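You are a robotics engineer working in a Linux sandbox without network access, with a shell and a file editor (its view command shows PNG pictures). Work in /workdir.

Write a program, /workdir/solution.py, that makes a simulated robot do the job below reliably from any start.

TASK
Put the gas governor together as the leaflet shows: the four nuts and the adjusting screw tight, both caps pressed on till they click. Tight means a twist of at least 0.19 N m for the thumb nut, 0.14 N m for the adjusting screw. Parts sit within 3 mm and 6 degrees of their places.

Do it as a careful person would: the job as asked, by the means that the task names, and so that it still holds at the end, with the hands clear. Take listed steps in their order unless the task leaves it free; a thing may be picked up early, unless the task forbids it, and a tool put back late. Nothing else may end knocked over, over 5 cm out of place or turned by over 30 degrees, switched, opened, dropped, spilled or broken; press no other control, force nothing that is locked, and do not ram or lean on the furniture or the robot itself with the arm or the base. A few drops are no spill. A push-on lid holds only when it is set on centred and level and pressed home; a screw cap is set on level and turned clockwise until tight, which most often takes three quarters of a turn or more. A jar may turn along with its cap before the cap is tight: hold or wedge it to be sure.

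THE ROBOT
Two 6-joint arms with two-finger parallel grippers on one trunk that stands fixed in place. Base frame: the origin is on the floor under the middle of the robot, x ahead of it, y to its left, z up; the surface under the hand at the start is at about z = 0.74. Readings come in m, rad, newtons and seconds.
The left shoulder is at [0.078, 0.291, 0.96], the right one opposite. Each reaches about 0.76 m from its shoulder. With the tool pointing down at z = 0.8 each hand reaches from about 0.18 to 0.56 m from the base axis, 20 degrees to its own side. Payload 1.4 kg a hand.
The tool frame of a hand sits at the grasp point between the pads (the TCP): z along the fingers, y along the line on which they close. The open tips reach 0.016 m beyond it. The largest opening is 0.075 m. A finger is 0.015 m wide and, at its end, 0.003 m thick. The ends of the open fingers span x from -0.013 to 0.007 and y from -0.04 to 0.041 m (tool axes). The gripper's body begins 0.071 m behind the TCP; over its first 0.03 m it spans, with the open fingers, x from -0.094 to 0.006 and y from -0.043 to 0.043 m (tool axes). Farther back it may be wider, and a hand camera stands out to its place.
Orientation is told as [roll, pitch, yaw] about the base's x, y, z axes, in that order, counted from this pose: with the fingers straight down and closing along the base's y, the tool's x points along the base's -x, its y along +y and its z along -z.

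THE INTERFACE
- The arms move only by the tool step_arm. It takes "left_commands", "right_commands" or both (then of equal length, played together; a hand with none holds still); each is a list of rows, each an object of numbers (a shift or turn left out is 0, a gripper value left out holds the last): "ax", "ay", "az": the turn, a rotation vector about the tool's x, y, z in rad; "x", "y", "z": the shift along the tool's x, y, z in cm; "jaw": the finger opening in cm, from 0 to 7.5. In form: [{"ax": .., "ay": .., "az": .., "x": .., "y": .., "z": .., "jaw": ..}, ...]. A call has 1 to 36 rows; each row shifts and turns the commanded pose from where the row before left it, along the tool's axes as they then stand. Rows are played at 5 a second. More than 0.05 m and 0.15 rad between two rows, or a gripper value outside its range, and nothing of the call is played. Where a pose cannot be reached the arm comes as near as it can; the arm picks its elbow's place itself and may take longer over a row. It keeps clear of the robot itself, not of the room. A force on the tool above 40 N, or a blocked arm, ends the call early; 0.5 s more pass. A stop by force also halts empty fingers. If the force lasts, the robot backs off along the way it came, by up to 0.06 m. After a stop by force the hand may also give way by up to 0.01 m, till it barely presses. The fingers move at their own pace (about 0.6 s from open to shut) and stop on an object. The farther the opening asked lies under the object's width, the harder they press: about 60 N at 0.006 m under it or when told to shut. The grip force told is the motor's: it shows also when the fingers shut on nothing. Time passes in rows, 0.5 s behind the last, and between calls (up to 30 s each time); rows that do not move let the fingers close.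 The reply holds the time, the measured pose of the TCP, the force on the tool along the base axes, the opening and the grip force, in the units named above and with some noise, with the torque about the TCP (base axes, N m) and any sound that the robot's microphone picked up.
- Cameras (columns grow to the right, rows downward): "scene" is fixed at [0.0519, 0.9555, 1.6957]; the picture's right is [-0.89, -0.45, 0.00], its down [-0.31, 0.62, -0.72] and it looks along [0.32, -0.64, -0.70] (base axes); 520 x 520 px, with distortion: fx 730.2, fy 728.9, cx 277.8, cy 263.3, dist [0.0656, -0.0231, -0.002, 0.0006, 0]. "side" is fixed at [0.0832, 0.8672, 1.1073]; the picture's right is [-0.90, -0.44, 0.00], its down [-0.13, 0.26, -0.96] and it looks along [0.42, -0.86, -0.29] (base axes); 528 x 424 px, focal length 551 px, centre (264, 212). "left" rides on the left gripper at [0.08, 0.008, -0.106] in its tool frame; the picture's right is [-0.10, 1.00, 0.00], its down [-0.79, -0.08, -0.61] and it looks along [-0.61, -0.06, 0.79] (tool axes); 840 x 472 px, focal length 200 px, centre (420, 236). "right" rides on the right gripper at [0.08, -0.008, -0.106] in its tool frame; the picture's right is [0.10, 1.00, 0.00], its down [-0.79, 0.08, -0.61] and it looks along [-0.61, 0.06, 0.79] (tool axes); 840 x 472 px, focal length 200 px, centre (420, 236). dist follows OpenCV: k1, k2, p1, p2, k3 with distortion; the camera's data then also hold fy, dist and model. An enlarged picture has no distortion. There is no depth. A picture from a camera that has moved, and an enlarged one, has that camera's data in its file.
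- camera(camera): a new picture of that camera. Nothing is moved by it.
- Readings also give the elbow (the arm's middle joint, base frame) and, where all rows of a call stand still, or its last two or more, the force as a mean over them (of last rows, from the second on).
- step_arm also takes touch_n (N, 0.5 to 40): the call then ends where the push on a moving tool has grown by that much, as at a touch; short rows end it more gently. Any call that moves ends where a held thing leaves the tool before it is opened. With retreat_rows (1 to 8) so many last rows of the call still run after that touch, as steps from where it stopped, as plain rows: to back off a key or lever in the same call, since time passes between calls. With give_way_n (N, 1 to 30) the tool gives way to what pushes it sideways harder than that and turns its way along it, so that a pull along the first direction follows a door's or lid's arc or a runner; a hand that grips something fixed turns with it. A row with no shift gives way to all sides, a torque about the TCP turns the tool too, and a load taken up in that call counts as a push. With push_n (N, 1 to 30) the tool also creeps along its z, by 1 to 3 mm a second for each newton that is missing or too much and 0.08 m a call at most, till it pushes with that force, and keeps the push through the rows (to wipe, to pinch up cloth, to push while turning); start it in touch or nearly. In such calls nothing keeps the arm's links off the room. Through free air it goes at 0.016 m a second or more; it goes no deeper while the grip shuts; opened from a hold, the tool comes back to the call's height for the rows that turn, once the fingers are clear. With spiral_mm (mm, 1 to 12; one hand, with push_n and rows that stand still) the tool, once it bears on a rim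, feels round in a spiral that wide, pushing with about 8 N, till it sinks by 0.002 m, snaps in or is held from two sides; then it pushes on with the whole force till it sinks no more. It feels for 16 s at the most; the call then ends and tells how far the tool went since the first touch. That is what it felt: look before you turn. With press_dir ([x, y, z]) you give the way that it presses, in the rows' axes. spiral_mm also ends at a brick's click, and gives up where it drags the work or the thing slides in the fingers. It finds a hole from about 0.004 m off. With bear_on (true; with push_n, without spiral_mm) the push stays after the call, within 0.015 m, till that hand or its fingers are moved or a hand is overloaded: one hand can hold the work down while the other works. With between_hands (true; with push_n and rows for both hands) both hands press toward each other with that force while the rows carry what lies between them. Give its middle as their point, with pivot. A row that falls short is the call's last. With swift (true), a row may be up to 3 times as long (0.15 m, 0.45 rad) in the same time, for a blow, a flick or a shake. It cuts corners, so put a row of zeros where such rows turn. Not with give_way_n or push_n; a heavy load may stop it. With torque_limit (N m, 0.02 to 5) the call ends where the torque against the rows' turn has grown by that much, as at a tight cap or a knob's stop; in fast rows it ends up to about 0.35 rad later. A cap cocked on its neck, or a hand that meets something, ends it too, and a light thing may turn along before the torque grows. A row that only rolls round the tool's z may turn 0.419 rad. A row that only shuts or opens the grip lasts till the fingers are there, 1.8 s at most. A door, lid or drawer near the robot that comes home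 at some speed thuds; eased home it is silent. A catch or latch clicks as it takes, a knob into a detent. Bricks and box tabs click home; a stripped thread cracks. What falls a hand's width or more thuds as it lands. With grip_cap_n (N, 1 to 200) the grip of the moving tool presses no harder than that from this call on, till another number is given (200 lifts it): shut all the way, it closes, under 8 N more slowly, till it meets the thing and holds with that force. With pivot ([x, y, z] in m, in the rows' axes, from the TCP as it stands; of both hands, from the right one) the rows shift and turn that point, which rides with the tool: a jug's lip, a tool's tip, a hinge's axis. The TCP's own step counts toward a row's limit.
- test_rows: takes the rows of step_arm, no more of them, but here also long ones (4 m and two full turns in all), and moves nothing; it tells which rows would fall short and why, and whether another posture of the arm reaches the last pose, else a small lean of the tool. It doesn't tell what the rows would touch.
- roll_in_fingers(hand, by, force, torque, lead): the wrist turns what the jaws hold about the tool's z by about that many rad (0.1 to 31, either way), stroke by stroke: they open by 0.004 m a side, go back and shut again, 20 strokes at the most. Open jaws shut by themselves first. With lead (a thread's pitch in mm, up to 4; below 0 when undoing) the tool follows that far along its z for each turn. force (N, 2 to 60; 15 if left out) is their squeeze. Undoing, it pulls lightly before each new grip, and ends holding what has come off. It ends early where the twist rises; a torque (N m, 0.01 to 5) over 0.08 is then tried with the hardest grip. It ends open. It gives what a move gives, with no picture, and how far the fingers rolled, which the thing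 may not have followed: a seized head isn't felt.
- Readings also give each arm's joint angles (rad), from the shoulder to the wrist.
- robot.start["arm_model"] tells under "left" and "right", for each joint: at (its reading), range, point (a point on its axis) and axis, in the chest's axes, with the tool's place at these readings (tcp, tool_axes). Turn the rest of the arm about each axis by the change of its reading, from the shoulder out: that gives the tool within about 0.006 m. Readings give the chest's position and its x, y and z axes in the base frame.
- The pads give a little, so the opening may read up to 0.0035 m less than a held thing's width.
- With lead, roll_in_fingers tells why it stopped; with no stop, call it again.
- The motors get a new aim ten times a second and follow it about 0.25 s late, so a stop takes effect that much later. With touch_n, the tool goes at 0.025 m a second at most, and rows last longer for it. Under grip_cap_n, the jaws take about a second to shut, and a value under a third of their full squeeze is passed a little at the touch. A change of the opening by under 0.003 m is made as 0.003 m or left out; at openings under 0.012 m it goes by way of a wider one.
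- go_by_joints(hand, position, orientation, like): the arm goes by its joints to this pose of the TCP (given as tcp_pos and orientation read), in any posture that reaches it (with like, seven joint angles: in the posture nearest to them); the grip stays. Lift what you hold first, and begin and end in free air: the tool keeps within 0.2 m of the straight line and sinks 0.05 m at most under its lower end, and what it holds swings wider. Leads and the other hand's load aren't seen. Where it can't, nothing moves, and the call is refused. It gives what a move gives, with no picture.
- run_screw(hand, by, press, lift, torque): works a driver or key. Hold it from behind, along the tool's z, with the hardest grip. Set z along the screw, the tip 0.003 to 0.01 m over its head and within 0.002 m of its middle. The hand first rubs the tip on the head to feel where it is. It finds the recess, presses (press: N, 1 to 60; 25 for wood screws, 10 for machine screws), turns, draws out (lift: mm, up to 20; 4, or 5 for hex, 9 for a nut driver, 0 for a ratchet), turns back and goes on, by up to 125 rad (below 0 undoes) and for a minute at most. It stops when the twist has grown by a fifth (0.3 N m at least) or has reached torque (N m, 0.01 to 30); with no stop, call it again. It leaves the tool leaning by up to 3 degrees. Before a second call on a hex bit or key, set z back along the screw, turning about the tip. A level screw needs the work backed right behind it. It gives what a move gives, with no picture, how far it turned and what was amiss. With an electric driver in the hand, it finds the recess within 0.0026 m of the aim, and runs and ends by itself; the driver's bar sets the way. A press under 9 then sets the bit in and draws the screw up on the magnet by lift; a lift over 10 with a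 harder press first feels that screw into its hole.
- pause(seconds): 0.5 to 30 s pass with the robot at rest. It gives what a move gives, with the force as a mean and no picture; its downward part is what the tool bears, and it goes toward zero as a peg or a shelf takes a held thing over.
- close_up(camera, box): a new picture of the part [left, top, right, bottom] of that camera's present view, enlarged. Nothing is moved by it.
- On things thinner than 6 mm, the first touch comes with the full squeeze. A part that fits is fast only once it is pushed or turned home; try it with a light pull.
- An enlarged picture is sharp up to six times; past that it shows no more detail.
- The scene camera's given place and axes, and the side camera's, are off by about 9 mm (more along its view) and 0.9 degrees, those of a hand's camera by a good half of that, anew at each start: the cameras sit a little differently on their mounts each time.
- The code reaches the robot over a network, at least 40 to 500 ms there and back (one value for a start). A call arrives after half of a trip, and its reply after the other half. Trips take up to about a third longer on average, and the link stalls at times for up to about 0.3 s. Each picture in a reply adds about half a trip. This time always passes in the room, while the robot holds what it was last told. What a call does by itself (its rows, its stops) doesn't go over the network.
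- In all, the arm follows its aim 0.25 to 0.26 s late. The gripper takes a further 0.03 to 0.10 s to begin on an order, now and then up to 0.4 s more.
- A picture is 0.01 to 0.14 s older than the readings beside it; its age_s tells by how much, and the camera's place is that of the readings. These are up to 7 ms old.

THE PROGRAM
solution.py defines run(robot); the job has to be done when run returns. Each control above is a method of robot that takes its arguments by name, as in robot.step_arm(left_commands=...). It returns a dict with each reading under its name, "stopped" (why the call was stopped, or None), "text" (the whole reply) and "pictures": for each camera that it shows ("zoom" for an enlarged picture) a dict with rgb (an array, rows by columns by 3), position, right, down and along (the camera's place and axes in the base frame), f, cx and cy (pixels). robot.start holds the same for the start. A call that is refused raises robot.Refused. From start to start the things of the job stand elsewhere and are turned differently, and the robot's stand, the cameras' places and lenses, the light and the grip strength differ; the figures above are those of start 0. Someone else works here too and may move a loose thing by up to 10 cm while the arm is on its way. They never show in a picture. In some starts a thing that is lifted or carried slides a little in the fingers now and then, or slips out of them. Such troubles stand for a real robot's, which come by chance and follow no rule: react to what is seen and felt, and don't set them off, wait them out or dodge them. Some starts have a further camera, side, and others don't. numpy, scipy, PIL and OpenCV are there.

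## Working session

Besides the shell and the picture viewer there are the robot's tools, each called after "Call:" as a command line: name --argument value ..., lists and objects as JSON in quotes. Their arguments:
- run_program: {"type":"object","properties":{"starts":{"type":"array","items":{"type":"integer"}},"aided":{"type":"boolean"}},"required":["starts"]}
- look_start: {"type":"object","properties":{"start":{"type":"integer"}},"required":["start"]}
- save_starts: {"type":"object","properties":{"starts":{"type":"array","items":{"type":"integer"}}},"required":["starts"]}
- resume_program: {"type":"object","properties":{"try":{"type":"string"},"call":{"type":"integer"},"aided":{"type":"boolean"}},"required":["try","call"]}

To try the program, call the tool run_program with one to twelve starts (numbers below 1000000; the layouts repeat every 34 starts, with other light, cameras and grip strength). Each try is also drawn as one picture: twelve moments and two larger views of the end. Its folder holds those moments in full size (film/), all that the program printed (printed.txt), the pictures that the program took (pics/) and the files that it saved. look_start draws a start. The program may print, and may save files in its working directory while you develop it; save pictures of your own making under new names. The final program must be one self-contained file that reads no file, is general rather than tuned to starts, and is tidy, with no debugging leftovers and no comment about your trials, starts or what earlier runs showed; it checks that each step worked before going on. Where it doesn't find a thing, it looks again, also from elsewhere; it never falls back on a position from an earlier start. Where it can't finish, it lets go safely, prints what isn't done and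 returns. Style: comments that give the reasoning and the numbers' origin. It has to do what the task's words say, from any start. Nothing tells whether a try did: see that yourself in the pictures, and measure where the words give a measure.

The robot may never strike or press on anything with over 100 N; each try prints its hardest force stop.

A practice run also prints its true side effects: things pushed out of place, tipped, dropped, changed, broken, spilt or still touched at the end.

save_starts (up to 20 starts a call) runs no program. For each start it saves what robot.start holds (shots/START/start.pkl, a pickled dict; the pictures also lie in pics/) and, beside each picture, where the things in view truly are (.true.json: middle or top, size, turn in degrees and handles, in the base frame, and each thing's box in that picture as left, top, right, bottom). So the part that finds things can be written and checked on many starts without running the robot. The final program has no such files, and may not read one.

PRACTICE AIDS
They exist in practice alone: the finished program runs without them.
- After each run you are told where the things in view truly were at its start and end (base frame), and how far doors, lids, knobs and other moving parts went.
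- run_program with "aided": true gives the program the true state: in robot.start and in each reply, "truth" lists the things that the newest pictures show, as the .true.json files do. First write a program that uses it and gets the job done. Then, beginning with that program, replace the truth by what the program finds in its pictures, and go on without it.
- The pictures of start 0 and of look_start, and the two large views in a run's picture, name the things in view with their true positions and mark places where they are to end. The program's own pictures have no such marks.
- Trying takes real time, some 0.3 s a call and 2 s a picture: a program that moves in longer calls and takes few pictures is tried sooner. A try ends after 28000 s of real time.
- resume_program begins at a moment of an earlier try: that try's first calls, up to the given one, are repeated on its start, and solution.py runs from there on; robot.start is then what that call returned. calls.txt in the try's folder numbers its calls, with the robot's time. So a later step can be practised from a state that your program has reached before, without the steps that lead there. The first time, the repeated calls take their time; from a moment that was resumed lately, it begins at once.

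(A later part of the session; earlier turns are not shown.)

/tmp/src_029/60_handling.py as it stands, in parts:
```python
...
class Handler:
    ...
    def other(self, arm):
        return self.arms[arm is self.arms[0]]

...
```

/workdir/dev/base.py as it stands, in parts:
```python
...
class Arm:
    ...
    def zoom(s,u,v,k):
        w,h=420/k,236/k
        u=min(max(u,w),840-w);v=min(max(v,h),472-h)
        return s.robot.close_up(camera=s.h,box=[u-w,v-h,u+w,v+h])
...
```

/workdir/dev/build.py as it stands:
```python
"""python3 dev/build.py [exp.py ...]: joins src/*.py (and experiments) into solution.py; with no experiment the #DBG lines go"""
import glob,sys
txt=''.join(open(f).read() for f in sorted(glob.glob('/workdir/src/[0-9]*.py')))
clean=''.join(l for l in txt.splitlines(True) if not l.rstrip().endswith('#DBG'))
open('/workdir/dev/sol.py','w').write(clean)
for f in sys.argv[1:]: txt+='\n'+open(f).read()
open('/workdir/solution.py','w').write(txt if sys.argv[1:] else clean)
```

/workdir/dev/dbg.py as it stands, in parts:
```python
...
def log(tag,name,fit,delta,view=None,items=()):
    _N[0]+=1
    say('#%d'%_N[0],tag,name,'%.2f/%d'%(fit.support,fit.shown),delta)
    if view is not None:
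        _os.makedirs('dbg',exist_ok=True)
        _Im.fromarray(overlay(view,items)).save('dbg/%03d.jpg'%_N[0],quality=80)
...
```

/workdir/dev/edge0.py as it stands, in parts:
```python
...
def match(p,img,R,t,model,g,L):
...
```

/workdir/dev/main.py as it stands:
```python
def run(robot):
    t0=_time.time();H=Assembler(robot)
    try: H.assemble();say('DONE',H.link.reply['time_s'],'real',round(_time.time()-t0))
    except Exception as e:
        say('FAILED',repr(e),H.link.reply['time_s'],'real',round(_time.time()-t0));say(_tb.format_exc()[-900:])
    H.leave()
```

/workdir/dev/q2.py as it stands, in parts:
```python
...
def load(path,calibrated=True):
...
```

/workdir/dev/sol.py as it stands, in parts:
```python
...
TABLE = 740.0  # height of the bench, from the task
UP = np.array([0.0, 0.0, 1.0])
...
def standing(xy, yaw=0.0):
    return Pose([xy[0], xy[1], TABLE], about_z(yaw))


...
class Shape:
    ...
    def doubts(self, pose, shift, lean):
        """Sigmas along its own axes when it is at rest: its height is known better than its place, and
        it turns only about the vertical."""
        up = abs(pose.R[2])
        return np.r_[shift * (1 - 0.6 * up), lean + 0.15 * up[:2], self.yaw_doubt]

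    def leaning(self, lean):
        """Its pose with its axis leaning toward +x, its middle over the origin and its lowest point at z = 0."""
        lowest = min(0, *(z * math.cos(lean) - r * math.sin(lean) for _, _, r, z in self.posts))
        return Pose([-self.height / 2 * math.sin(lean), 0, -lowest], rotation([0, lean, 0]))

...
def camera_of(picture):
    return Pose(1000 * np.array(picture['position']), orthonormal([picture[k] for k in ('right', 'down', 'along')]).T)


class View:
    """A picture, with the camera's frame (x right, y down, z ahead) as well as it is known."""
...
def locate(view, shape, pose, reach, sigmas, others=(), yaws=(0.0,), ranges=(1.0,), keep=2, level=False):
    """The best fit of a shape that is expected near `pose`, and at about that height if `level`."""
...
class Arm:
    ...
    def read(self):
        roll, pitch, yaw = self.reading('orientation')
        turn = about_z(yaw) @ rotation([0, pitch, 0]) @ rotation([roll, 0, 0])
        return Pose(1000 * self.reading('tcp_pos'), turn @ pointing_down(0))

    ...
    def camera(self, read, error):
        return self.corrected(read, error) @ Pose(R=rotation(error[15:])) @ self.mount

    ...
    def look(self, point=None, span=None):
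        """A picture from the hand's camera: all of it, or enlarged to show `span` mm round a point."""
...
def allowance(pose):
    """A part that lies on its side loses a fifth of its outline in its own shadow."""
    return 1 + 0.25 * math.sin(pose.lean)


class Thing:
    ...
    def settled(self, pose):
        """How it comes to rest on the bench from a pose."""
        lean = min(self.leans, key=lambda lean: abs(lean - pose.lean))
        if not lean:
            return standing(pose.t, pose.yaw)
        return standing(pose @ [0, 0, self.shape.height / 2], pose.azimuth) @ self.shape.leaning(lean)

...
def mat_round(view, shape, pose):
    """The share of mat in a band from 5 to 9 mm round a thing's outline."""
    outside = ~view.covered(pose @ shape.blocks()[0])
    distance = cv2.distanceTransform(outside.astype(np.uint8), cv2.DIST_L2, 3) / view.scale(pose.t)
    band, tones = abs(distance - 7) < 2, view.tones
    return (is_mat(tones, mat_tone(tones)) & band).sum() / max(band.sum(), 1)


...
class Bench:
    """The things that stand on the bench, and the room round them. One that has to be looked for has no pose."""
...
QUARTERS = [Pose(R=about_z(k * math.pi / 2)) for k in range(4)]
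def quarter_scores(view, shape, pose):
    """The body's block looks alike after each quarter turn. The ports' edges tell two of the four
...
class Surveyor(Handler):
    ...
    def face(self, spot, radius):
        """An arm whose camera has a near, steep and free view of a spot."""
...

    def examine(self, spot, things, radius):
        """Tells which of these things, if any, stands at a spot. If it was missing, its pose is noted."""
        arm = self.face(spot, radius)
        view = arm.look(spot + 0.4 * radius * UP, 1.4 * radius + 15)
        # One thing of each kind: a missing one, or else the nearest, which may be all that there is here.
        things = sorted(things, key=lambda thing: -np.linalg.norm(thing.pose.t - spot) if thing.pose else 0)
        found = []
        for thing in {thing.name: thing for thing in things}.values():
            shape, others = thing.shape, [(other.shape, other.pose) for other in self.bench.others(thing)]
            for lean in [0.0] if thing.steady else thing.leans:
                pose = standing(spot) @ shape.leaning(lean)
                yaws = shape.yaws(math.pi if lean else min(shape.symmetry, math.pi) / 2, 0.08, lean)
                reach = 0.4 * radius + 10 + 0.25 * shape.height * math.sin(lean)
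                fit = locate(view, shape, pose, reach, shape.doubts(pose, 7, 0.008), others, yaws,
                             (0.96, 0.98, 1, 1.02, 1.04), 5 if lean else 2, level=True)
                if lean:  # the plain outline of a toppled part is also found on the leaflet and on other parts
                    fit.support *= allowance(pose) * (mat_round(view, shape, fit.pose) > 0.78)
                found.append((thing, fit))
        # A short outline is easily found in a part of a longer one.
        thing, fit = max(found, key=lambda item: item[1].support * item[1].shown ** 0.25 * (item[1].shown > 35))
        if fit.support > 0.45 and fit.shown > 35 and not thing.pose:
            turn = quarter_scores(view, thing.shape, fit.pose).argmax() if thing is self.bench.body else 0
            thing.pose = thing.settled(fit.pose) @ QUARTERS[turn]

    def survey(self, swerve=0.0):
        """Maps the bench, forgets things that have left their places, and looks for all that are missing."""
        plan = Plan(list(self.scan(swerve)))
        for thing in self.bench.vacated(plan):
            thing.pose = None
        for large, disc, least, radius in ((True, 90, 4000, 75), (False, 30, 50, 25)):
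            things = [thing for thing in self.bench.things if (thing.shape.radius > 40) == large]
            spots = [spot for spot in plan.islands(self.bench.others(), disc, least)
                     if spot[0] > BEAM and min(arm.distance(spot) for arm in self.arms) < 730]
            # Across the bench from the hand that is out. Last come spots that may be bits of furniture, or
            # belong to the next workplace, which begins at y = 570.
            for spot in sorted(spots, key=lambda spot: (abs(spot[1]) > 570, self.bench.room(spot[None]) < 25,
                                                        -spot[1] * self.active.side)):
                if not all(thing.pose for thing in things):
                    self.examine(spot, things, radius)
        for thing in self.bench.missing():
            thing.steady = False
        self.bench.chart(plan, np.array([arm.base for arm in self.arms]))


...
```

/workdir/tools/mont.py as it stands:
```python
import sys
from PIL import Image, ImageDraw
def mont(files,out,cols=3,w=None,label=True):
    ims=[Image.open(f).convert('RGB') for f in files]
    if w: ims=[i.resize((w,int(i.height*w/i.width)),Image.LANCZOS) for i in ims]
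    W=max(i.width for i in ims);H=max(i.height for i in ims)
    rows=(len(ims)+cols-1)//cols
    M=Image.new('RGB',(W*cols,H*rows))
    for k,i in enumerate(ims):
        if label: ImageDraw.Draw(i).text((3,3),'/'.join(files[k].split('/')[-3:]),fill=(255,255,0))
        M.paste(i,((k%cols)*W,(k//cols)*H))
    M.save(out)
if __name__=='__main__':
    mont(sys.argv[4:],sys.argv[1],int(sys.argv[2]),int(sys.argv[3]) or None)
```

```bash
cd /workdir; grep -v posture runs/047_start8/log.txt | grep -E "examine" | tail -12| cut -c1-110; grep -v posture runs/047_start34/log.txt | sed -n '/RIGHT test point/,$p' | grep -v examine | cut -c1-120 | head -32; python3 tools/mont.py /tmp/m.png 2 700 runs/047_start8/dbg/070.jpg runs/047_start8/dbg/072.jpg
```

```text
#26 examine test point cap 0.80/85 [544.77 329.50 739.63   0.19   0.80]
#27 examine valve spindle 0.75/183 [267.04 448.76 741.20   0.45   0.75]
#28 examine spring button 0.79/132 [330.53 547.20 740.06   0.33   0.79]
#54 examine adjusting screw 0.62/180 [366.14  11.93 751.19   0.28   0.62]
#55 examine thumb nut 0.65/143 [431.49  81.37 752.27   0.24   0.65]
#56 examine thumb nut 0.62/145 [406.26 183.51 749.50   0.29   0.62]
#57 examine adjusting screw 0.28/160 [285.46 483.19 754.04   0.19   0.28]
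#58 examine test point cap 0.80/85 [545.04 328.90 739.30   0.17   0.80]
#59 examine adjusting screw 0.34/159 [286.89 484.67 749.60   0.30   0.34]
#70 examine valve spindle 0.29/147 [283.77 475.30 754.60   0.15   0.29]
#71 examine adjusting screw 0.24/159 [285.64 484.46 752.87   0.19   0.24]
#72 examine valve spindle 0.28/147 [283.47 477.46 756.19   0.26   0.28]
RIGHT test point cap 90 694.2
shift test point cap [447.65 478.78] [439.68 477.00] 90 13 left 46
#96 observe test point cap 0.78/84 [ 0.85 -0.16 -1.22]
#97 observe test point cap 0.79/84 [ 0.16 -0.10  0.08]
t707 l lower p [432.36 470.66 757.19] F [-1.30  0.50  1.10] w28.6 g0 
t711 l shut p [432.65 470.95 757.19] F [-0.40  0.20  0.70] w14.0 g23 
#98 inspect test point cap 0.78/67 [-0.32 -0.14 -0.41  0.18  0.25  0.17]
#99 inspect test point cap 0.88/66 [ 0.21  0.01 -0.10  0.01  0.43  0.02]
t725 l lower p [438.40 482.22 760.08] F [1.10 1.10 0.00] w14.0 g23 stopped in row 10 (left hand): the force on the tool 
t726 l lower p [439.40 482.22 760.06] F [0.50 1.20 0.20] w14.0 g23 stopped in row 2 (left hand): the force on the tool c
#100 observe test point cap 0.86/78 [-0.61  0.32  0.22]
#101 observe test point cap 0.76/84 [ 1.22  0.98 -0.99]
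#102 observe test point cap 0.76/84 [-0.29  0.47  0.35]
t743 l lower p [441.52 478.09 764.61] F [ 0.20 -0.20  0.40] w27.0 g0 
t744 l lower p [441.30 477.17 761.76] F [-2.00 -1.20  0.10] w27.0 g0 
t746 l shut p [440.81 478.18 762.77] F [0.50 0.00 0.60] w14.3 g22 
#103 inspect test point cap 0.80/61 [-1.50  0.40  0.16 -0.77  0.18  0.00]
#104 inspect test point cap 0.77/60 [-0.09 -0.03  0.13  0.04  0.01 -0.00]
  STOP t752 stopped in row 3 (left hand): the held thing left the tool; the commanded pose is now the measured one
TROUBLE the test point cap is not in the fingers
RIGHT test point cap 90 800.6
shift diaphragm [503.09 299.12] [410.00 265.00] 0 0 left 0
#106 observe diaphragm 0.69/322 [-0.25 -0.28 -2.54]
#107 observe diaphragm 0.64/318 [-0.13 -0.59  0.27]
t815 l lower p [502.19 298.50 759.34] F [ 1.30 -0.20 -0.60] w39.0 g0 
t818 l shut p [502.88 298.09 758.32] F [-0.40 -0.80 -0.40] w24.7 g2 
#108 inspect diaphragm 0.59/286 [-0.35  0.11 -0.56 -0.30  0.78 -0.02]
#109 inspect diaphragm 0.65/285 [ 0.30 -0.09 -0.04 -0.04 -0.29 -0.04]
t829 l lower p [410.08 265.39 758.47] F [-0.60  0.20  0.40] w24.4 g2 stopped in row 9 (left hand): the force on the tool
t830 l lower p [410.07 265.80 757.35] F [-0.20 -0.50  0.20] w24.7 g2 stopped in row 3 (left hand): the force on the tool
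t832 l lower p [409.97 265.39 757.15] F [ 0.80 -1.20 -0.20] w24.4 g2 stopped in row 3 (left hand): the force on the tool
#110 observe diaphragm 0.67/317 [ 0.38 -0.15 -1.02]
```

View /tmp/m.png

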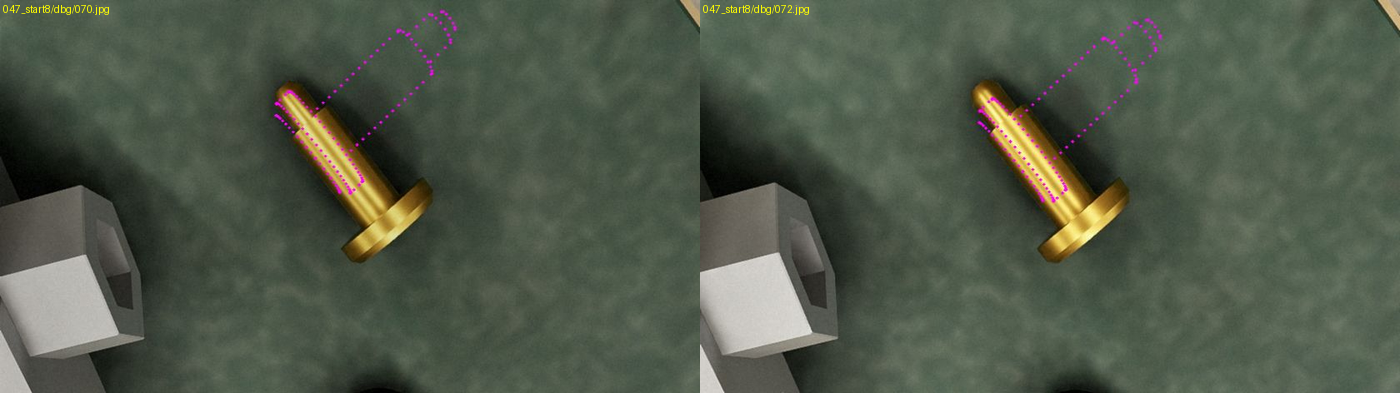

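```bash
cd /workdir; python3 - <<'E'
def sub(f,a,b):
    f='src/'+f;s=open(f).read();assert s.count(a)==1,(f,a,s.count(a));open(f,'w').write(s.replace(a,b))
s=open('src/70_survey.py').read()
i=s.index("    def examine(");j=s.index("    def survey(")
s=s[:i]+'''    def match(self, view, thing, lean, spot, reach):
        """The best fit of a thing that rests near a spot with this lean, at any turn."""
        shape, others = thing.shape, [(other.shape, other.pose) for other in self.bench.others(thing)]
        pose, ranges = standing(spot) @ shape.leaning(lean), (0.96, 0.98, 1, 1.02, 1.04)
        sigmas = shape.doubts(pose, 7, 0.008)
        if not lean:
            yaws = shape.yaws(min(shape.symmetry, math.pi) / 2, 0.08)
            return locate(view, shape, pose, reach, sigmas, others, yaws, ranges, level=True)
        # A gleaming stem passes for a rim seen edge on, so each eighth of the turn gets its own fit.
        sectors = [yaws for yaws in np.array_split(shape.yaws(math.pi, 0.08, lean), 8) if len(yaws)]
        fit = max((locate(view, shape, pose, reach + shape.height / 4, sigmas, others, yaws, ranges, level=True)
                   for yaws in sectors), key=lambda fit: fit.support)
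        # Such a plain outline is also found on the leaflet and on other parts, but not with mat all round.
        fit.support *= allowance(pose) * (mat_round(view, shape, fit.pose) > 0.78)
        return fit

    def examine(self, spot, things, radius):
        """Tells which of these things, if any, stands at a spot. If it was missing, its pose is noted."""
        arm = self.face(spot, radius)
        view = arm.look(spot + 0.4 * radius * UP, 1.4 * radius + 15)
        # One thing of each kind: a missing one, or else the nearest, which may be all that there is here.
        things = sorted(things, key=lambda thing: -np.linalg.norm(thing.pose.t - spot) if thing.pose else 0)
        found = [(thing, self.match(view, thing, lean, spot, 0.4 * radius + 10))
                 for thing in {thing.name: thing for thing in things}.values()
                 for lean in ([0.0] if thing.steady else thing.leans)]
        # A short outline is easily found in a part of a longer one.
        thing, fit = max(found, key=lambda item: item[1].support * item[1].shown ** 0.25 * (item[1].shown > 35))
        log('examine', thing.name, fit, np.r_[fit.pose.t, math.degrees(fit.pose.lean), sorted([item[1].support for item in found])[-2:]], view, [(thing.shape, fit.pose)])  #DBG
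        if fit.support > 0.45 and fit.shown > 35 and not thing.pose:
            turn = quarter_scores(view, thing.shape, fit.pose).argmax() if thing is self.bench.body else 0
            thing.pose = thing.settled(fit.pose) @ QUARTERS[turn]

'''+s[j:]
open('src/70_survey.py','w').write(s)
E
python3 dev/build.py; cat > /tmp/t.py <<'E'
import sys,glob,json,cv2,numpy as np,time
sys.path.insert(0,'/workdir/dev')
from sol import *
for run,ns in (('047_start8',(70,72)),('045_start1',(103,105))):
  raws={f:cv2.resize(cv2.imread(f),(84,47),interpolation=cv2.INTER_AREA).astype(float) for f in glob.glob(f'/workdir/runs/{run}/pics/*zoom.*g')}
  for n in ns:
    d=cv2.resize(cv2.imread(f'/workdir/runs/{run}/dbg/%03d.jpg'%n),(84,47),interpolation=cv2.INTER_AREA)
    f=min(raws,key=lambda f:abs(raws[f]-d).mean());J=json.load(open(f.rsplit('.',1)[0]+'.json'));J['rgb']=cv2.imread(f)[...,::-1].copy()
    v=View(J,camera_of(J));ray=v.camera.R@np.r_[(v.size/2-v.centre)/v.f,1];spot=v.camera.t+ray*(TABLE+10-v.camera.t[2])/ray[2];spot[2]=TABLE
    H=Surveyor.__new__(Surveyor);H.bench=Bench();t0=time.time()
    fit=H.match(v,Thing('valve spindle'),math.radians(105),spot,20);print(run,n,abs(raws[f]-d).mean(),fit.support,fit.shown,time.time()-t0)
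E
python3 /tmp/t.py
```

```text
047_start8 70 0.8844984802431611 0.5753900202502717 182 2.412039279937744
047_start8 72 0.8430428909152313 0.6239509903742093 181 2.22401762008667
045_start1 103 0.7817460317460317 0.5400088758601514 184 2.119542121887207
045_start1 105 0.7711077338736914 0.5215746242909294 180 2.171886444091797
```

```bash
cd /workdir; python3 dev/build.py dev/dbg.py dev/main.py; grep -h -A22 "^site" runs/043_start46/log.txt | cut -c1-125 | head -60
```

```text
site [360.00  -8.00 740.00] 0 left 48 34 ['cover', 'thumb nut']
shift cover [403.01 -46.29] [ 590.00 -260.00] right 22
#29 observe cover 0.81/387 [-0.68  0.38  1.29]
#30 observe cover 0.78/385 [0.33 0.14 0.04]
t253 r lower p [400.05 -47.61 793.74] F [-0.20  1.30  1.40] w47.9 g0 
t260 r shut p [399.84 -48.11 795.02] F [-0.60  0.20  0.00] w34.5 g60 
#31 inspect cover 0.75/339 [ 0.40  0.07  0.07 -0.18  0.07 -0.05]
#32 inspect cover 0.74/339 [-0.03  0.02  0.15 -0.01 -0.02  0.00]
t275 r lower p [ 585.49 -260.17  797.79] F [ 0.70  1.00 -0.40] w34.5 g60 stopped in row 4 (right hand): the force on the tool
t276 r lower p [ 585.38 -260.57  797.48] F [0.70 0.60 1.30] w34.5 g60 stopped in row 3 (right hand): the force on the tool ch
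#33 observe cover 0.82/392 [ 0.64 -0.69  1.09]
site [360.00  -8.00 740.00] 0 left 48 34 ['thumb nut']
shift thumb nut [301.55  37.48] [260.00  70.00] left 0
#34 observe thumb nut 0.76/155 [0.26 0.02 1.28]
#35 observe thumb nut 0.74/155 [ 0.03 -0.10  0.24]
t302 l lower p [302.70  36.73 761.77] F [-0.30 -0.80  0.90] w36.0 g0 
t306 l shut p [302.48  36.77 762.00] F [-0.80  0.30  0.50] w23.0 g27 
#36 inspect thumb nut 0.72/122 [-1.18  0.11 -0.60 -0.03  0.45 -0.00]
#37 inspect thumb nut 0.72/123 [ 0.11 -0.16 -0.14  0.68  0.18 -0.01]
t324 l lower p [259.99  70.16 761.17] F [-0.50  1.20  0.20] w23.0 g28 stopped in row 7 (left hand): the force on the tool cha
t325 l lower p [260.27  70.44 761.27] F [ 0.40 -0.10  0.50] w23.0 g27 stopped in row 2 (left hand): the force on the tool cha
#38 observe thumb nut 0.77/155 [ 0.03 -0.46  1.83]
site [360.00  -8.00 740.00] 0 left 48 34 []
#39 observe body 0.73/468 [ 3.32 -0.51  1.68]
#40 observe body 0.71/459 [-0.48 -2.86  0.77]
t352 l lower p [625.74  14.70 788.35] F [ 0.50 -0.70  1.20] w45.9 g0 
t354 l lower p [624.73  14.40 784.55] F [-2.30  1.40 -0.50] w45.9 g0 
t360 l shut p [625.22  16.16 785.49] F [1.20 0.10 1.30] w33.2 g60 
#41 inspect body 0.62/366 [ 0.33  1.64  1.84  1.44 -1.66  1.01]
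  STOP t366 stopped in row 6 (left hand): the held thing left the tool; the commanded pose is now the measured one
TROUBLE the body is not in the fingers 367.8
#42 examine body 0.76/514 [643.33  32.25 741.27   0.27   0.76]
surveyed 436.8 [('filter ring', [474.0, 121.0]), ('valve spindle', [579.0, 225.0]), ('diaphragm', [340.0, 329.0]), ('spring',
site [360.00  -8.00 740.00] 0 left 48 34 []
#43 observe body 0.75/463 [2.39 1.88 1.48]
#44 observe body 0.71/455 [ 0.20 -0.11  0.11]
t456 l lower p [614.00  29.23 785.40] F [-0.10  0.00  1.30] w46.1 g0 
t458 l lower p [611.33  29.10 780.69] F [ 2.20 -0.20  0.10] w46.1 g0 
t460 l shut p [612.89  29.27 783.72] F [-0.90 -0.40 -1.20] w33.8 g60 
#45 inspect body 0.59/344 [-0.51  0.45  1.40  0.38 -1.46  0.05]
#46 inspect body 0.53/358 [-0.28  0.02  0.84  0.36 -0.83  0.02]
t489 l lower p [354.30 -41.91 785.43] F [-0.40 -1.00 -0.80] w33.3 g61 stopped in row 6 (left hand): the force on the tool cha
t491 l lower p [354.19 -41.80 785.05] F [-1.40  1.80  2.50] w33.3 g60 stopped in row 5 (left hand): the force on the tool cha
#47 observe body 0.73/472 [ 0.55 -0.20  2.35]
STEP filter ring 496.6
#48 observe filter ring 0.85/166 [-0.19 -0.26  0.24]
#49 observe filter ring 0.83/166 [ 0.25  0.92 -0.10]
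t514 l lower p [474.60 121.87 775.76] F [0.20 0.00 0.40] w48.3 g0 
t517 l shut p [474.38 122.97 774.79] F [ 2.00 -1.10  2.30] w34.8 g30 
#50 inspect filter ring 0.77/145 [ 0.31  0.80 -0.11  0.07 -0.14 -0.00]
#51 inspect filter ring 0.71/145 [-0.04  0.13  0.12 -0.28 -0.16 -0.00]
#52 observe body 0.80/429 [-0.34 -0.17  0.23]
#53 inspect filter ring 0.73/146 [-0.10 -0.03  0.21  0.02  0.03  0.00]
#54 observe body 0.80/443 [-1.38 -1.01 -0.52]
#55 observe body 0.77/436 [0.11 0.05 0.34]
  sink [ 0.20 -0.09 22.54] [-0.60  0.50  0.40] 
```

Call:
run_program --starts '[71,83,80,68,70,72,74,77,82,84]' --aided true

```text
start 71: the program ran to its end; ended at 989 s after 889 calls; force stops 0; side effects: none; picture: runs/048_start71/film.png
truly, at the start (base frame, m): governor body middle [0.286, 0.168, 0.775], turned -34.0 degrees; filter ring middle [0.269, 0.288, 0.756], turned -75.0 degrees; valve spindle middle [0.391, 0.477, 0.762], turned -64.0 degrees; diaphragm middle [0.534, 0.479, 0.75], turned -93.0 degrees; spring middle [0.409, 0.368, 0.759], turned 169.0 degrees; spring button middle [0.24, 0.422, 0.747], turned 63.0 degrees; governor cover middle [0.477, 0.014, 0.775], turned -76.0 degrees; thumb nut middle [0.348, -0.048, 0.746], turned -141.0 degrees; thumb nut middle [0.252, 0.028, 0.746], turned -143.0 degrees; thumb nut middle [0.385, 0.019, 0.746], turned 170.0 degrees; thumb nut middle [0.516, 0.191, 0.746], turned 91.0 degrees; adjusting screw middle [0.288, -0.163, 0.752], turned -101.0 degrees; dust cap middle [0.461, -0.099, 0.753], turned -160.0 degrees; test point cap middle [0.465, 0.349, 0.749], turned 155.0 degrees; governor leaflet middle [0.697, 0.181, 0.873], turned -88.0 degrees
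truly, at the end (base frame, m): governor body middle [0.339, 0.171, 0.775], turned -24.0 degrees; filter ring middle [0.339, 0.171, 0.768], turned -38.0 degrees; valve spindle middle [0.339, 0.171, 0.774], turned -118.0 degrees; diaphragm middle [0.339, 0.171, 0.796], turned -25.0 degrees; spring middle [0.339, 0.171, 0.819], turned 133.0 degrees; spring button middle [0.34, 0.171, 0.84], turned -41.0 degrees; governor cover middle [0.353, 0.354, 0.775], turned -34.0 degrees; thumb nut middle [0.348, -0.048, 0.746], turned -141.0 degrees; thumb nut middle [0.252, 0.028, 0.746], turned -143.0 degrees; thumb nut middle [0.385, 0.019, 0.746], turned 170.0 degrees; thumb nut middle [0.516, 0.191, 0.746], turned 91.0 degrees; adjusting screw middle [0.288, -0.163, 0.752], turned -101.0 degrees; dust cap middle [0.461, -0.099, 0.753], turned -160.0 degrees; test point cap middle [0.465, 0.349, 0.749], turned 155.0 degrees; swirl disc middle [0.395, 0.82, 0.791], turned -90.0 degrees

start 83: the program ran to its end; ended at 2400 s after 1828 calls; force stops 0; side effects: none; picture: runs/048_start83/film.png
truly, at the start (base frame, m): governor body middle [0.541, -0.294, 0.775], turned 48.0 degrees; filter ring middle [0.252, 0.094, 0.756], turned -121.0 degrees; valve spindle middle [0.266, 0.232, 0.762], turned 8.0 degrees; diaphragm middle [0.482, 0.195, 0.75], turned 25.0 degrees; spring middle [0.41, 0.306, 0.759], turned 60.0 degrees; spring button middle [0.612, 0.275, 0.747], turned -156.0 degrees; governor cover middle [0.482, -0.018, 0.775], turned -71.0 degrees; thumb nut middle [0.353, 0.04, 0.746], turned -68.0 degrees; thumb nut middle [0.416, -0.175, 0.746], turned -74.0 degrees; thumb nut middle [0.384, -0.293, 0.746], turned -77.0 degrees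; thumb nut middle [0.271, -0.072, 0.746], turned 47.0 degrees; adjusting screw middle [0.43, -0.121, 0.752], turned -139.0 degrees; dust cap middle [0.592, -0.075, 0.753], turned -7.0 degrees; test point cap middle [0.567, 0.355, 0.749], turned 83.0 degrees; swirl disc middle [0.445, 0.67, 0.791], turned -90.0 degrees; swirl disc rest middle [0.445, 0.67, 0.745], turned -90.0 degrees
truly, at the end (base frame, m): governor body middle [0.36, -0.013, 0.775], turned -2.0 degrees; filter ring middle [0.36, -0.012, 0.768], turned -157.0 degrees; valve spindle middle [0.36, -0.013, 0.774], turned 18.0 degrees; diaphragm middle [0.361, -0.013, 0.796], turned 88.0 degrees; spring middle [0.361, -0.014, 0.819], turned 5.0 degrees; spring button middle [0.361, -0.014, 0.84], turned 155.0 degrees; governor cover middle [0.36, -0.014, 0.823], turned -2.0 degrees; thumb nut middle [0.4, 0.025, 0.8], turned 28.0 degrees; thumb nut middle [0.398, -0.053, 0.8], turned -130.0 degrees; thumb nut middle [0.323, 0.027, 0.8], turned 6.0 degrees; thumb nut middle [0.32, -0.051, 0.8], turned -1.0 degrees; adjusting screw middle [0.36, -0.014, 0.861], turned -121.0 degrees; dust cap middle [0.36, -0.014, 0.865], turned 29.0 degrees; test point cap middle [0.424, -0.015, 0.792], turned 14.0 degrees; swirl disc middle [0.445, 0.67, 0.791], turned -90.0 degrees; swirl disc rest middle [0.445, 0.67, 0.745], turned -90.0 degrees

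start 80: the program ran to its end; ended at 2058 s after 1583 calls; force stops 0; side effects: none; picture: runs/048_start80/film.png
truly, at the start (base frame, m): governor body middle [0.656, 0.026, 0.775], turned -71.0 degrees; filter ring middle [0.474, 0.124, 0.756], turned 72.0 degrees; valve spindle middle [0.577, 0.228, 0.762], turned -171.0 degrees; diaphragm middle [0.341, 0.329, 0.75], turned -129.0 degrees; spring middle [0.338, 0.103, 0.759], turned -164.0 degrees; spring button middle [0.515, 0.297, 0.747], turned -172.0 degrees; governor cover middle [0.405, -0.046, 0.775], turned 111.0 degrees; thumb nut middle [0.45, 0.265, 0.746], turned -46.0 degrees; thumb nut middle [0.303, 0.037, 0.746], turned -55.0 degrees; thumb nut middle [0.484, -0.14, 0.746], turned -119.0 degrees; thumb nut middle [0.575, -0.071, 0.746], turned -49.0 degrees; adjusting screw middle [0.663, -0.168, 0.752], turned -19.0 degrees; dust cap middle [0.598, -0.145, 0.753], turned 148.0 degrees; test point cap middle [0.223, 0.21, 0.749], turned -58.0 degrees
truly, at the end (base frame, m): governor body middle [0.363, -0.008, 0.775], turned -2.0 degrees; filter ring middle [0.363, -0.007, 0.768], turned 40.0 degrees; valve spindle middle [0.363, -0.007, 0.774], turned 143.0 degrees; diaphragm middle [0.363, -0.007, 0.796], turned -92.0 degrees; spring middle [0.363, -0.008, 0.819], turned 163.0 degrees; spring button middle [0.363, -0.008, 0.84], turned -166.0 degrees; governor cover middle [0.363, -0.007, 0.823], turned 88.0 degrees; thumb nut middle [0.323, -0.045, 0.8], turned 149.0 degrees; thumb nut middle [0.403, 0.03, 0.8], turned -19.0 degrees; thumb nut middle [0.325, 0.033, 0.8], turned -62.0 degrees; thumb nut middle [0.4, -0.048, 0.8], turned -138.0 degrees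; adjusting screw middle [0.363, -0.007, 0.861], turned 13.0 degrees; dust cap middle [0.363, -0.007, 0.865], turned 177.0 degrees; test point cap middle [0.427, -0.01, 0.792], turned -175.0 degrees; swirl disc middle [0.053, 0.506, 0.791], turned -45.0 degrees; parts bin middle [0.41, 0.608, 0.8], turned -49.0 degrees

start 68: the program ran to its end; ended at 2238 s after 1329 calls; force stops 0; side effects: none; picture: runs/048_start68/film.png
truly, at the start (base frame, m): governor body middle [0.5, 0.113, 0.775], turned -97.0 degrees; filter ring middle [0.297, 0.059, 0.756], turned 43.0 degrees; valve spindle middle [0.408, 0.409, 0.762], turned 124.0 degrees; diaphragm middle [0.504, 0.297, 0.75], turned 113.0 degrees; spring middle [0.367, 0.097, 0.759], turned -91.0 degrees; spring button middle [0.373, 0.141, 0.747], turned -89.0 degrees; governor cover middle [0.47, -0.093, 0.775], turned -90.0 degrees; thumb nut middle [0.613, 0.149, 0.746], turned 26.0 degrees; thumb nut middle [0.446, -0.002, 0.746], turned 119.0 degrees; thumb nut middle [0.546, -0.19, 0.746], turned 40.0 degrees; thumb nut middle [0.622, 0.092, 0.746], turned 66.0 degrees; adjusting screw middle [0.351, -0.039, 0.752], turned 51.0 degrees; dust cap middle [0.37, -0.223, 0.753], turned -128.0 degrees; test point cap middle [0.483, 0.474, 0.749], turned 118.0 degrees; swirl disc middle [0.445, 0.72, 0.791], turned -90.0 degrees; swirl disc rest middle [0.445, 0.72, 0.745], turned -90.0 degrees
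truly, at the end (base frame, m): governor body middle [0.313, -0.028, 0.775], turned 0.0 degrees; filter ring middle [0.313, -0.028, 0.768], turned 31.0 degrees; valve spindle middle [0.313, -0.027, 0.774], turned 55.0 degrees; diaphragm middle [0.313, -0.028, 0.796], turned 90.0 degrees; spring middle [0.313, -0.027, 0.819], turned -78.0 degrees; spring button middle [0.313, -0.027, 0.84], turned -113.0 degrees; governor cover middle [0.313, -0.027, 0.823], turned 0.0 degrees; thumb nut middle [0.274, -0.067, 0.8], turned -118.0 degrees; thumb nut middle [0.352, 0.011, 0.8], turned 45.0 degrees; thumb nut middle [0.274, 0.011, 0.8], turned -162.0 degrees; thumb nut middle [0.352, -0.067, 0.8], turned -124.0 degrees; adjusting screw middle [0.313, -0.027, 0.861], turned 69.0 degrees; dust cap middle [0.313, -0.027, 0.864], turned -97.0 degrees; test point cap middle [0.377, -0.028, 0.792], turned 138.0 degrees; swirl disc middle [0.445, 0.72, 0.791], turned -90.0 degrees; swirl disc rest middle [0.445, 0.72, 0.745], turned -90.0 degrees

start 70: the program ran to its end; ended at 1797 s after 1291 calls; force stops 0; side effects: none; picture: runs/048_start70/film.png
truly, at the start (base frame, m): governor body middle [0.487, 0.187, 0.775], turned -75.0 degrees; filter ring middle [0.258, 0.111, 0.756], turned -16.0 degrees; valve spindle middle [0.381, 0.211, 0.762], turned -169.0 degrees; diaphragm middle [0.518, 0.366, 0.75], turned 58.0 degrees; spring middle [0.418, 0.311, 0.759], turned 38.0 degrees; spring button middle [0.472, 0.488, 0.747], turned -24.0 degrees; governor cover middle [0.494, 0.004, 0.775], turned 39.0 degrees; thumb nut middle [0.305, -0.092, 0.746], turned -124.0 degrees; thumb nut middle [0.292, 0.398, 0.746], turned -112.0 degrees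; thumb nut middle [0.293, 0.249, 0.746], turned -174.0 degrees; thumb nut middle [0.371, -0.036, 0.746], turned -164.0 degrees; adjusting screw middle [0.397, -0.221, 0.752], turned 154.0 degrees; dust cap middle [0.408, -0.148, 0.753], turned -19.0 degrees; test point cap middle [0.401, 0.504, 0.749], turned 107.0 degrees; governor leaflet middle [0.713, 0.175, 0.873], turned -87.0 degrees
truly, at the end (base frame, m): governor body middle [0.316, 0.054, 0.775], turned -91.0 degrees; filter ring middle [0.315, 0.055, 0.768], turned 6.0 degrees; valve spindle middle [0.316, 0.055, 0.774], turned 154.0 degrees; diaphragm middle [0.316, 0.054, 0.796], turned -1.0 degrees; spring middle [0.316, 0.054, 0.819], turned -16.0 degrees; spring button middle [0.316, 0.054, 0.84], turned -101.0 degrees; governor cover middle [0.317, 0.055, 0.823], turned -1.0 degrees; thumb nut middle [0.278, 0.094, 0.8], turned -87.0 degrees; thumb nut middle [0.356, 0.093, 0.8], turned -157.0 degrees; thumb nut middle [0.354, 0.015, 0.8], turned 148.0 degrees; thumb nut middle [0.276, 0.016, 0.8], turned 79.0 degrees; adjusting screw middle [0.317, 0.055, 0.861], turned -165.0 degrees; dust cap middle [0.317, 0.055, 0.864], turned 11.0 degrees; test point cap middle [0.315, -0.01, 0.792], turned -16.0 degrees

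start 72: the program ran to its end; ended at 2444 s after 1433 calls; force stops 0; side effects: none; picture: runs/048_start72/film.png
truly, at the start (base frame, m): governor body middle [0.441, 0.26, 0.775], turned -91.0 degrees; filter ring middle [0.55, 0.287, 0.756], turned -154.0 degrees; valve spindle middle [0.55, 0.473, 0.762], turned -130.0 degrees; diaphragm middle [0.292, 0.179, 0.75], turned 156.0 degrees; spring middle [0.358, 0.445, 0.759], turned -105.0 degrees; spring button middle [0.25, 0.312, 0.747], turned -68.0 degrees; governor cover middle [0.594, 0.102, 0.775], turned -84.0 degrees; thumb nut middle [0.621, 0.208, 0.746], turned -51.0 degrees; thumb nut middle [0.43, -0.071, 0.746], turned 168.0 degrees; thumb nut middle [0.559, -0.151, 0.746], turned 110.0 degrees; thumb nut middle [0.476, 0.02, 0.746], turned 31.0 degrees; adjusting screw middle [0.616, -0.055, 0.752], turned 38.0 degrees; dust cap middle [0.431, 0.126, 0.753], turned 125.0 degrees; test point cap middle [0.38, 0.38, 0.749], turned -104.0 degrees
truly, at the end (base frame, m): governor body middle [0.441, 0.262, 0.775], turned -91.0 degrees; filter ring middle [0.441, 0.26, 0.768], turned -69.0 degrees; valve spindle middle [0.441, 0.261, 0.774], turned -166.0 degrees; diaphragm middle [0.441, 0.261, 0.796], turned -91.0 degrees; spring middle [0.44, 0.261, 0.819], turned -139.0 degrees; spring button middle [0.44, 0.261, 0.84], turned -3.0 degrees; governor cover middle [0.441, 0.262, 0.823], turned -91.0 degrees; thumb nut middle [0.481, 0.3, 0.8], turned 10.0 degrees; thumb nut middle [0.403, 0.301, 0.8], turned 16.0 degrees; thumb nut middle [0.401, 0.223, 0.8], turned 47.0 degrees; thumb nut middle [0.479, 0.222, 0.8], turned 89.0 degrees; adjusting screw middle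 [0.441, 0.262, 0.861], turned 111.0 degrees; dust cap middle [0.441, 0.262, 0.864], turned 144.0 degrees; test point cap middle [0.44, 0.198, 0.792], turned 152.0 degrees

start 74: the program ran to its end; ended at 2140 s after 1481 calls; force stops 0; side effects: none; picture: runs/048_start74/film.png
truly, at the start (base frame, m): governor body middle [0.506, 0.139, 0.775], turned 8.0 degrees; filter ring middle [0.563, 0.264, 0.756], turned 160.0 degrees; valve spindle middle [0.536, 0.339, 0.762], turned 54.0 degrees; diaphragm middle [0.352, 0.22, 0.75], turned -12.0 degrees; spring middle [0.438, 0.38, 0.759], turned 162.0 degrees; spring button middle [0.471, 0.308, 0.747], turned 57.0 degrees; governor cover middle [0.498, -0.145, 0.775], turned 80.0 degrees; thumb nut middle [0.625, 0.065, 0.746], turned 18.0 degrees; thumb nut middle [0.569, -0.263, 0.746], turned 119.0 degrees; thumb nut middle [0.404, -0.038, 0.746], turned -108.0 degrees; thumb nut middle [0.538, 0.023, 0.746], turned -43.0 degrees; adjusting screw middle [0.656, -0.066, 0.752], turned -123.0 degrees; dust cap middle [0.484, -0.317, 0.753], turned 2.0 degrees; test point cap middle [0.642, 0.021, 0.749], turned -160.0 degrees
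truly, at the end (base frame, m): governor body middle [0.35, -0.012, 0.775], turned -1.0 degrees; filter ring middle [0.351, -0.012, 0.768], turned -143.0 degrees; valve spindle middle [0.351, -0.012, 0.774], turned 72.0 degrees; diaphragm middle [0.351, -0.012, 0.796], turned -1.0 degrees; spring middle [0.35, -0.012, 0.819], turned 98.0 degrees; spring button middle [0.351, -0.012, 0.84], turned 5.0 degrees; governor cover middle [0.351, -0.012, 0.823], turned 179.0 degrees; thumb nut middle [0.389, -0.052, 0.8], turned -166.0 degrees; thumb nut middle [0.312, 0.027, 0.8], turned -55.0 degrees; thumb nut middle [0.39, 0.026, 0.8], turned -154.0 degrees; thumb nut middle [0.311, -0.051, 0.8], turned -167.0 degrees; adjusting screw middle [0.351, -0.012, 0.861], turned -100.0 degrees; dust cap middle [0.351, -0.012, 0.864], turned 35.0 degrees; test point cap middle [0.414, -0.013, 0.792], turned -127.0 degrees; swirl disc middle [0.495, 0.72, 0.791], turned -90.0 degrees; swirl disc rest middle [0.495, 0.72, 0.745], turned -90.0 degrees

start 77: the program ran to its end; ended at 1993 s after 1393 calls; force stops 0; side effects: none; picture: runs/048_start77/film.png
truly, at the start (base frame, m): governor body middle [0.471, 0.348, 0.775], turned 3.0 degrees; filter ring middle [0.612, 0.287, 0.756], turned 141.0 degrees; valve spindle middle [0.386, 0.446, 0.762], turned 79.0 degrees; diaphragm middle [0.34, 0.046, 0.75], turned -68.0 degrees; spring middle [0.616, 0.205, 0.759], turned -43.0 degrees; spring button middle [0.583, 0.07, 0.747], turned 103.0 degrees; governor cover middle [0.482, 0.078, 0.775], turned 180.0 degrees; thumb nut middle [0.568, -0.129, 0.746], turned -102.0 degrees; thumb nut middle [0.528, 0.213, 0.746], turned -131.0 degrees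; thumb nut middle [0.372, -0.169, 0.746], turned -120.0 degrees; thumb nut middle [0.485, -0.027, 0.746], turned 70.0 degrees; adjusting screw middle [0.272, -0.132, 0.752], turned -165.0 degrees; dust cap middle [0.441, -0.192, 0.753], turned -95.0 degrees; test point cap middle [0.338, 0.2, 0.749], turned -167.0 degrees
truly, at the end (base frame, m): governor body middle [0.316, 0.053, 0.775], turned -91.0 degrees; filter ring middle [0.316, 0.053, 0.768], turned 94.0 degrees; valve spindle middle [0.316, 0.053, 0.774], turned 6.0 degrees; diaphragm middle [0.316, 0.053, 0.796], turned -1.0 degrees; spring middle [0.316, 0.054, 0.819], turned -84.0 degrees; spring button middle [0.316, 0.053, 0.84], turned 91.0 degrees; governor cover middle [0.317, 0.054, 0.823], turned -91.0 degrees; thumb nut middle [0.276, 0.015, 0.8], turned -120.0 degrees; thumb nut middle [0.356, 0.091, 0.8], turned -55.0 degrees; thumb nut middle [0.354, 0.013, 0.8], turned -171.0 degrees; thumb nut middle [0.278, 0.093, 0.8], turned -168.0 degrees; adjusting screw middle [0.317, 0.054, 0.861], turned 180.0 degrees; dust cap middle [0.317, 0.053, 0.865], turned -56.0 degrees; test point cap middle [0.315, -0.011, 0.792], turned 121.0 degrees

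start 82: the program ran to its end; ended at 2217 s after 1682 calls; force stops 0; side effects: none; picture: runs/048_start82/film.png
truly, at the start (base frame, m): governor body middle [0.602, 0.126, 0.775], turned -39.0 degrees; filter ring middle [0.383, 0.338, 0.756], turned -31.0 degrees; valve spindle middle [0.499, 0.297, 0.762], turned 8.0 degrees; diaphragm middle [0.42, -0.057, 0.75], turned 17.0 degrees; spring middle [0.438, 0.185, 0.759], turned -165.0 degrees; spring button middle [0.532, -0.018, 0.747], turned -67.0 degrees; governor cover middle [0.575, -0.167, 0.775], turned -67.0 degrees; thumb nut middle [0.718, -0.31, 0.746], turned 104.0 degrees; thumb nut middle [0.442, 0.038, 0.746], turned 16.0 degrees; thumb nut middle [0.443, -0.292, 0.746], turned 98.0 degrees; thumb nut middle [0.661, -0.057, 0.746], turned 104.0 degrees; adjusting screw middle [0.382, -0.248, 0.752], turned -111.0 degrees; dust cap middle [0.555, -0.333, 0.753], turned -40.0 degrees; test point cap middle [0.341, 0.098, 0.749], turned 78.0 degrees
truly, at the end (base frame, m): governor body middle [0.397, 0.458, 0.775], turned 24.0 degrees; filter ring middle [0.396, 0.457, 0.768], turned -17.0 degrees; valve spindle middle [0.397, 0.458, 0.774], turned 60.0 degrees; diaphragm middle [0.397, 0.458, 0.796], turned -156.0 degrees; spring middle [0.396, 0.458, 0.819], turned -126.0 degrees; spring button middle [0.396, 0.457, 0.84], turned -13.0 degrees; governor cover middle [0.397, 0.458, 0.823], turned 23.0 degrees; thumb nut middle [0.448, 0.438, 0.8], turned 75.0 degrees; thumb nut middle [0.416, 0.51, 0.8], turned 163.0 degrees; thumb nut middle [0.345, 0.478, 0.8], turned -107.0 degrees; thumb nut middle [0.377, 0.407, 0.8], turned 61.0 degrees; adjusting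 screw middle [0.397, 0.458, 0.861], turned -12.0 degrees; dust cap middle [0.397, 0.458, 0.864], turned 179.0 degrees; test point cap middle [0.455, 0.484, 0.792], turned 134.0 degrees; swirl disc middle [0.545, 0.62, 0.791], turned -90.0 degrees; swirl disc rest middle [0.545, 0.62, 0.745], turned -90.0 degrees

start 84: the program ran to its end; ended at 2779 s after 1836 calls; force stops 0; side effects: none; picture: runs/048_start84/film.png
truly, at the start (base frame, m): governor body middle [0.575, -0.03, 0.775], turned 170.0 degrees; filter ring middle [0.553, 0.184, 0.756], turned -93.0 degrees; valve spindle middle [0.441, 0.169, 0.762], turned 67.0 degrees; diaphragm middle [0.378, 0.008, 0.75], turned -94.0 degrees; spring middle [0.653, 0.077, 0.759], turned -59.0 degrees; spring button middle [0.585, 0.083, 0.747], turned 172.0 degrees; governor cover middle [0.536, -0.213, 0.775], turned 96.0 degrees; thumb nut middle [0.323, -0.197, 0.746], turned -53.0 degrees; thumb nut middle [0.397, -0.144, 0.746], turned -145.0 degrees; thumb nut middle [0.409, -0.089, 0.746], turned -137.0 degrees; thumb nut middle [0.337, -0.147, 0.746], turned -154.0 degrees; adjusting screw middle [0.617, -0.298, 0.752], turned -89.0 degrees; dust cap middle [0.448, -0.38, 0.753], turned -30.0 degrees; test point cap middle [0.525, 0.136, 0.749], turned -160.0 degrees; swirl disc middle [0.495, 0.62, 0.791], turned -90.0 degrees; swirl disc rest middle [0.495, 0.62, 0.745], turned -90.0 degrees
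truly, at the end (base frame, m): governor body middle [0.357, -0.007, 0.775], turned 1.0 degrees; filter ring middle [0.357, -0.007, 0.768], turned -121.0 degrees; valve spindle middle [0.358, -0.007, 0.774], turned 43.0 degrees; diaphragm middle [0.357, -0.007, 0.796], turned -89.0 degrees; spring middle [0.357, -0.007, 0.819], turned -81.0 degrees; governor cover middle [0.357, -0.008, 0.823], turned 91.0 degrees; thumb nut middle [0.318, 0.031, 0.8], turned 10.0 degrees; thumb nut middle [0.397, -0.045, 0.8], turned 2.0 degrees; thumb nut middle [0.319, -0.047, 0.8], turned 111.0 degrees; thumb nut middle [0.396, 0.032, 0.8], turned -118.0 degrees; adjusting screw middle [0.357, -0.008, 0.861], turned -38.0 degrees; dust cap middle [0.357, -0.008, 0.864], turned 36.0 degrees; test point cap middle [0.421, -0.006, 0.792], turned 156.0 degrees; swirl disc middle [0.495, 0.62, 0.791], turned -90.0 degrees; swirl disc rest middle [0.495, 0.62, 0.745], turned -90.0 degrees; ignition electrode middle [0.543, 0.72, 0.795], turned 0.0 degrees
```

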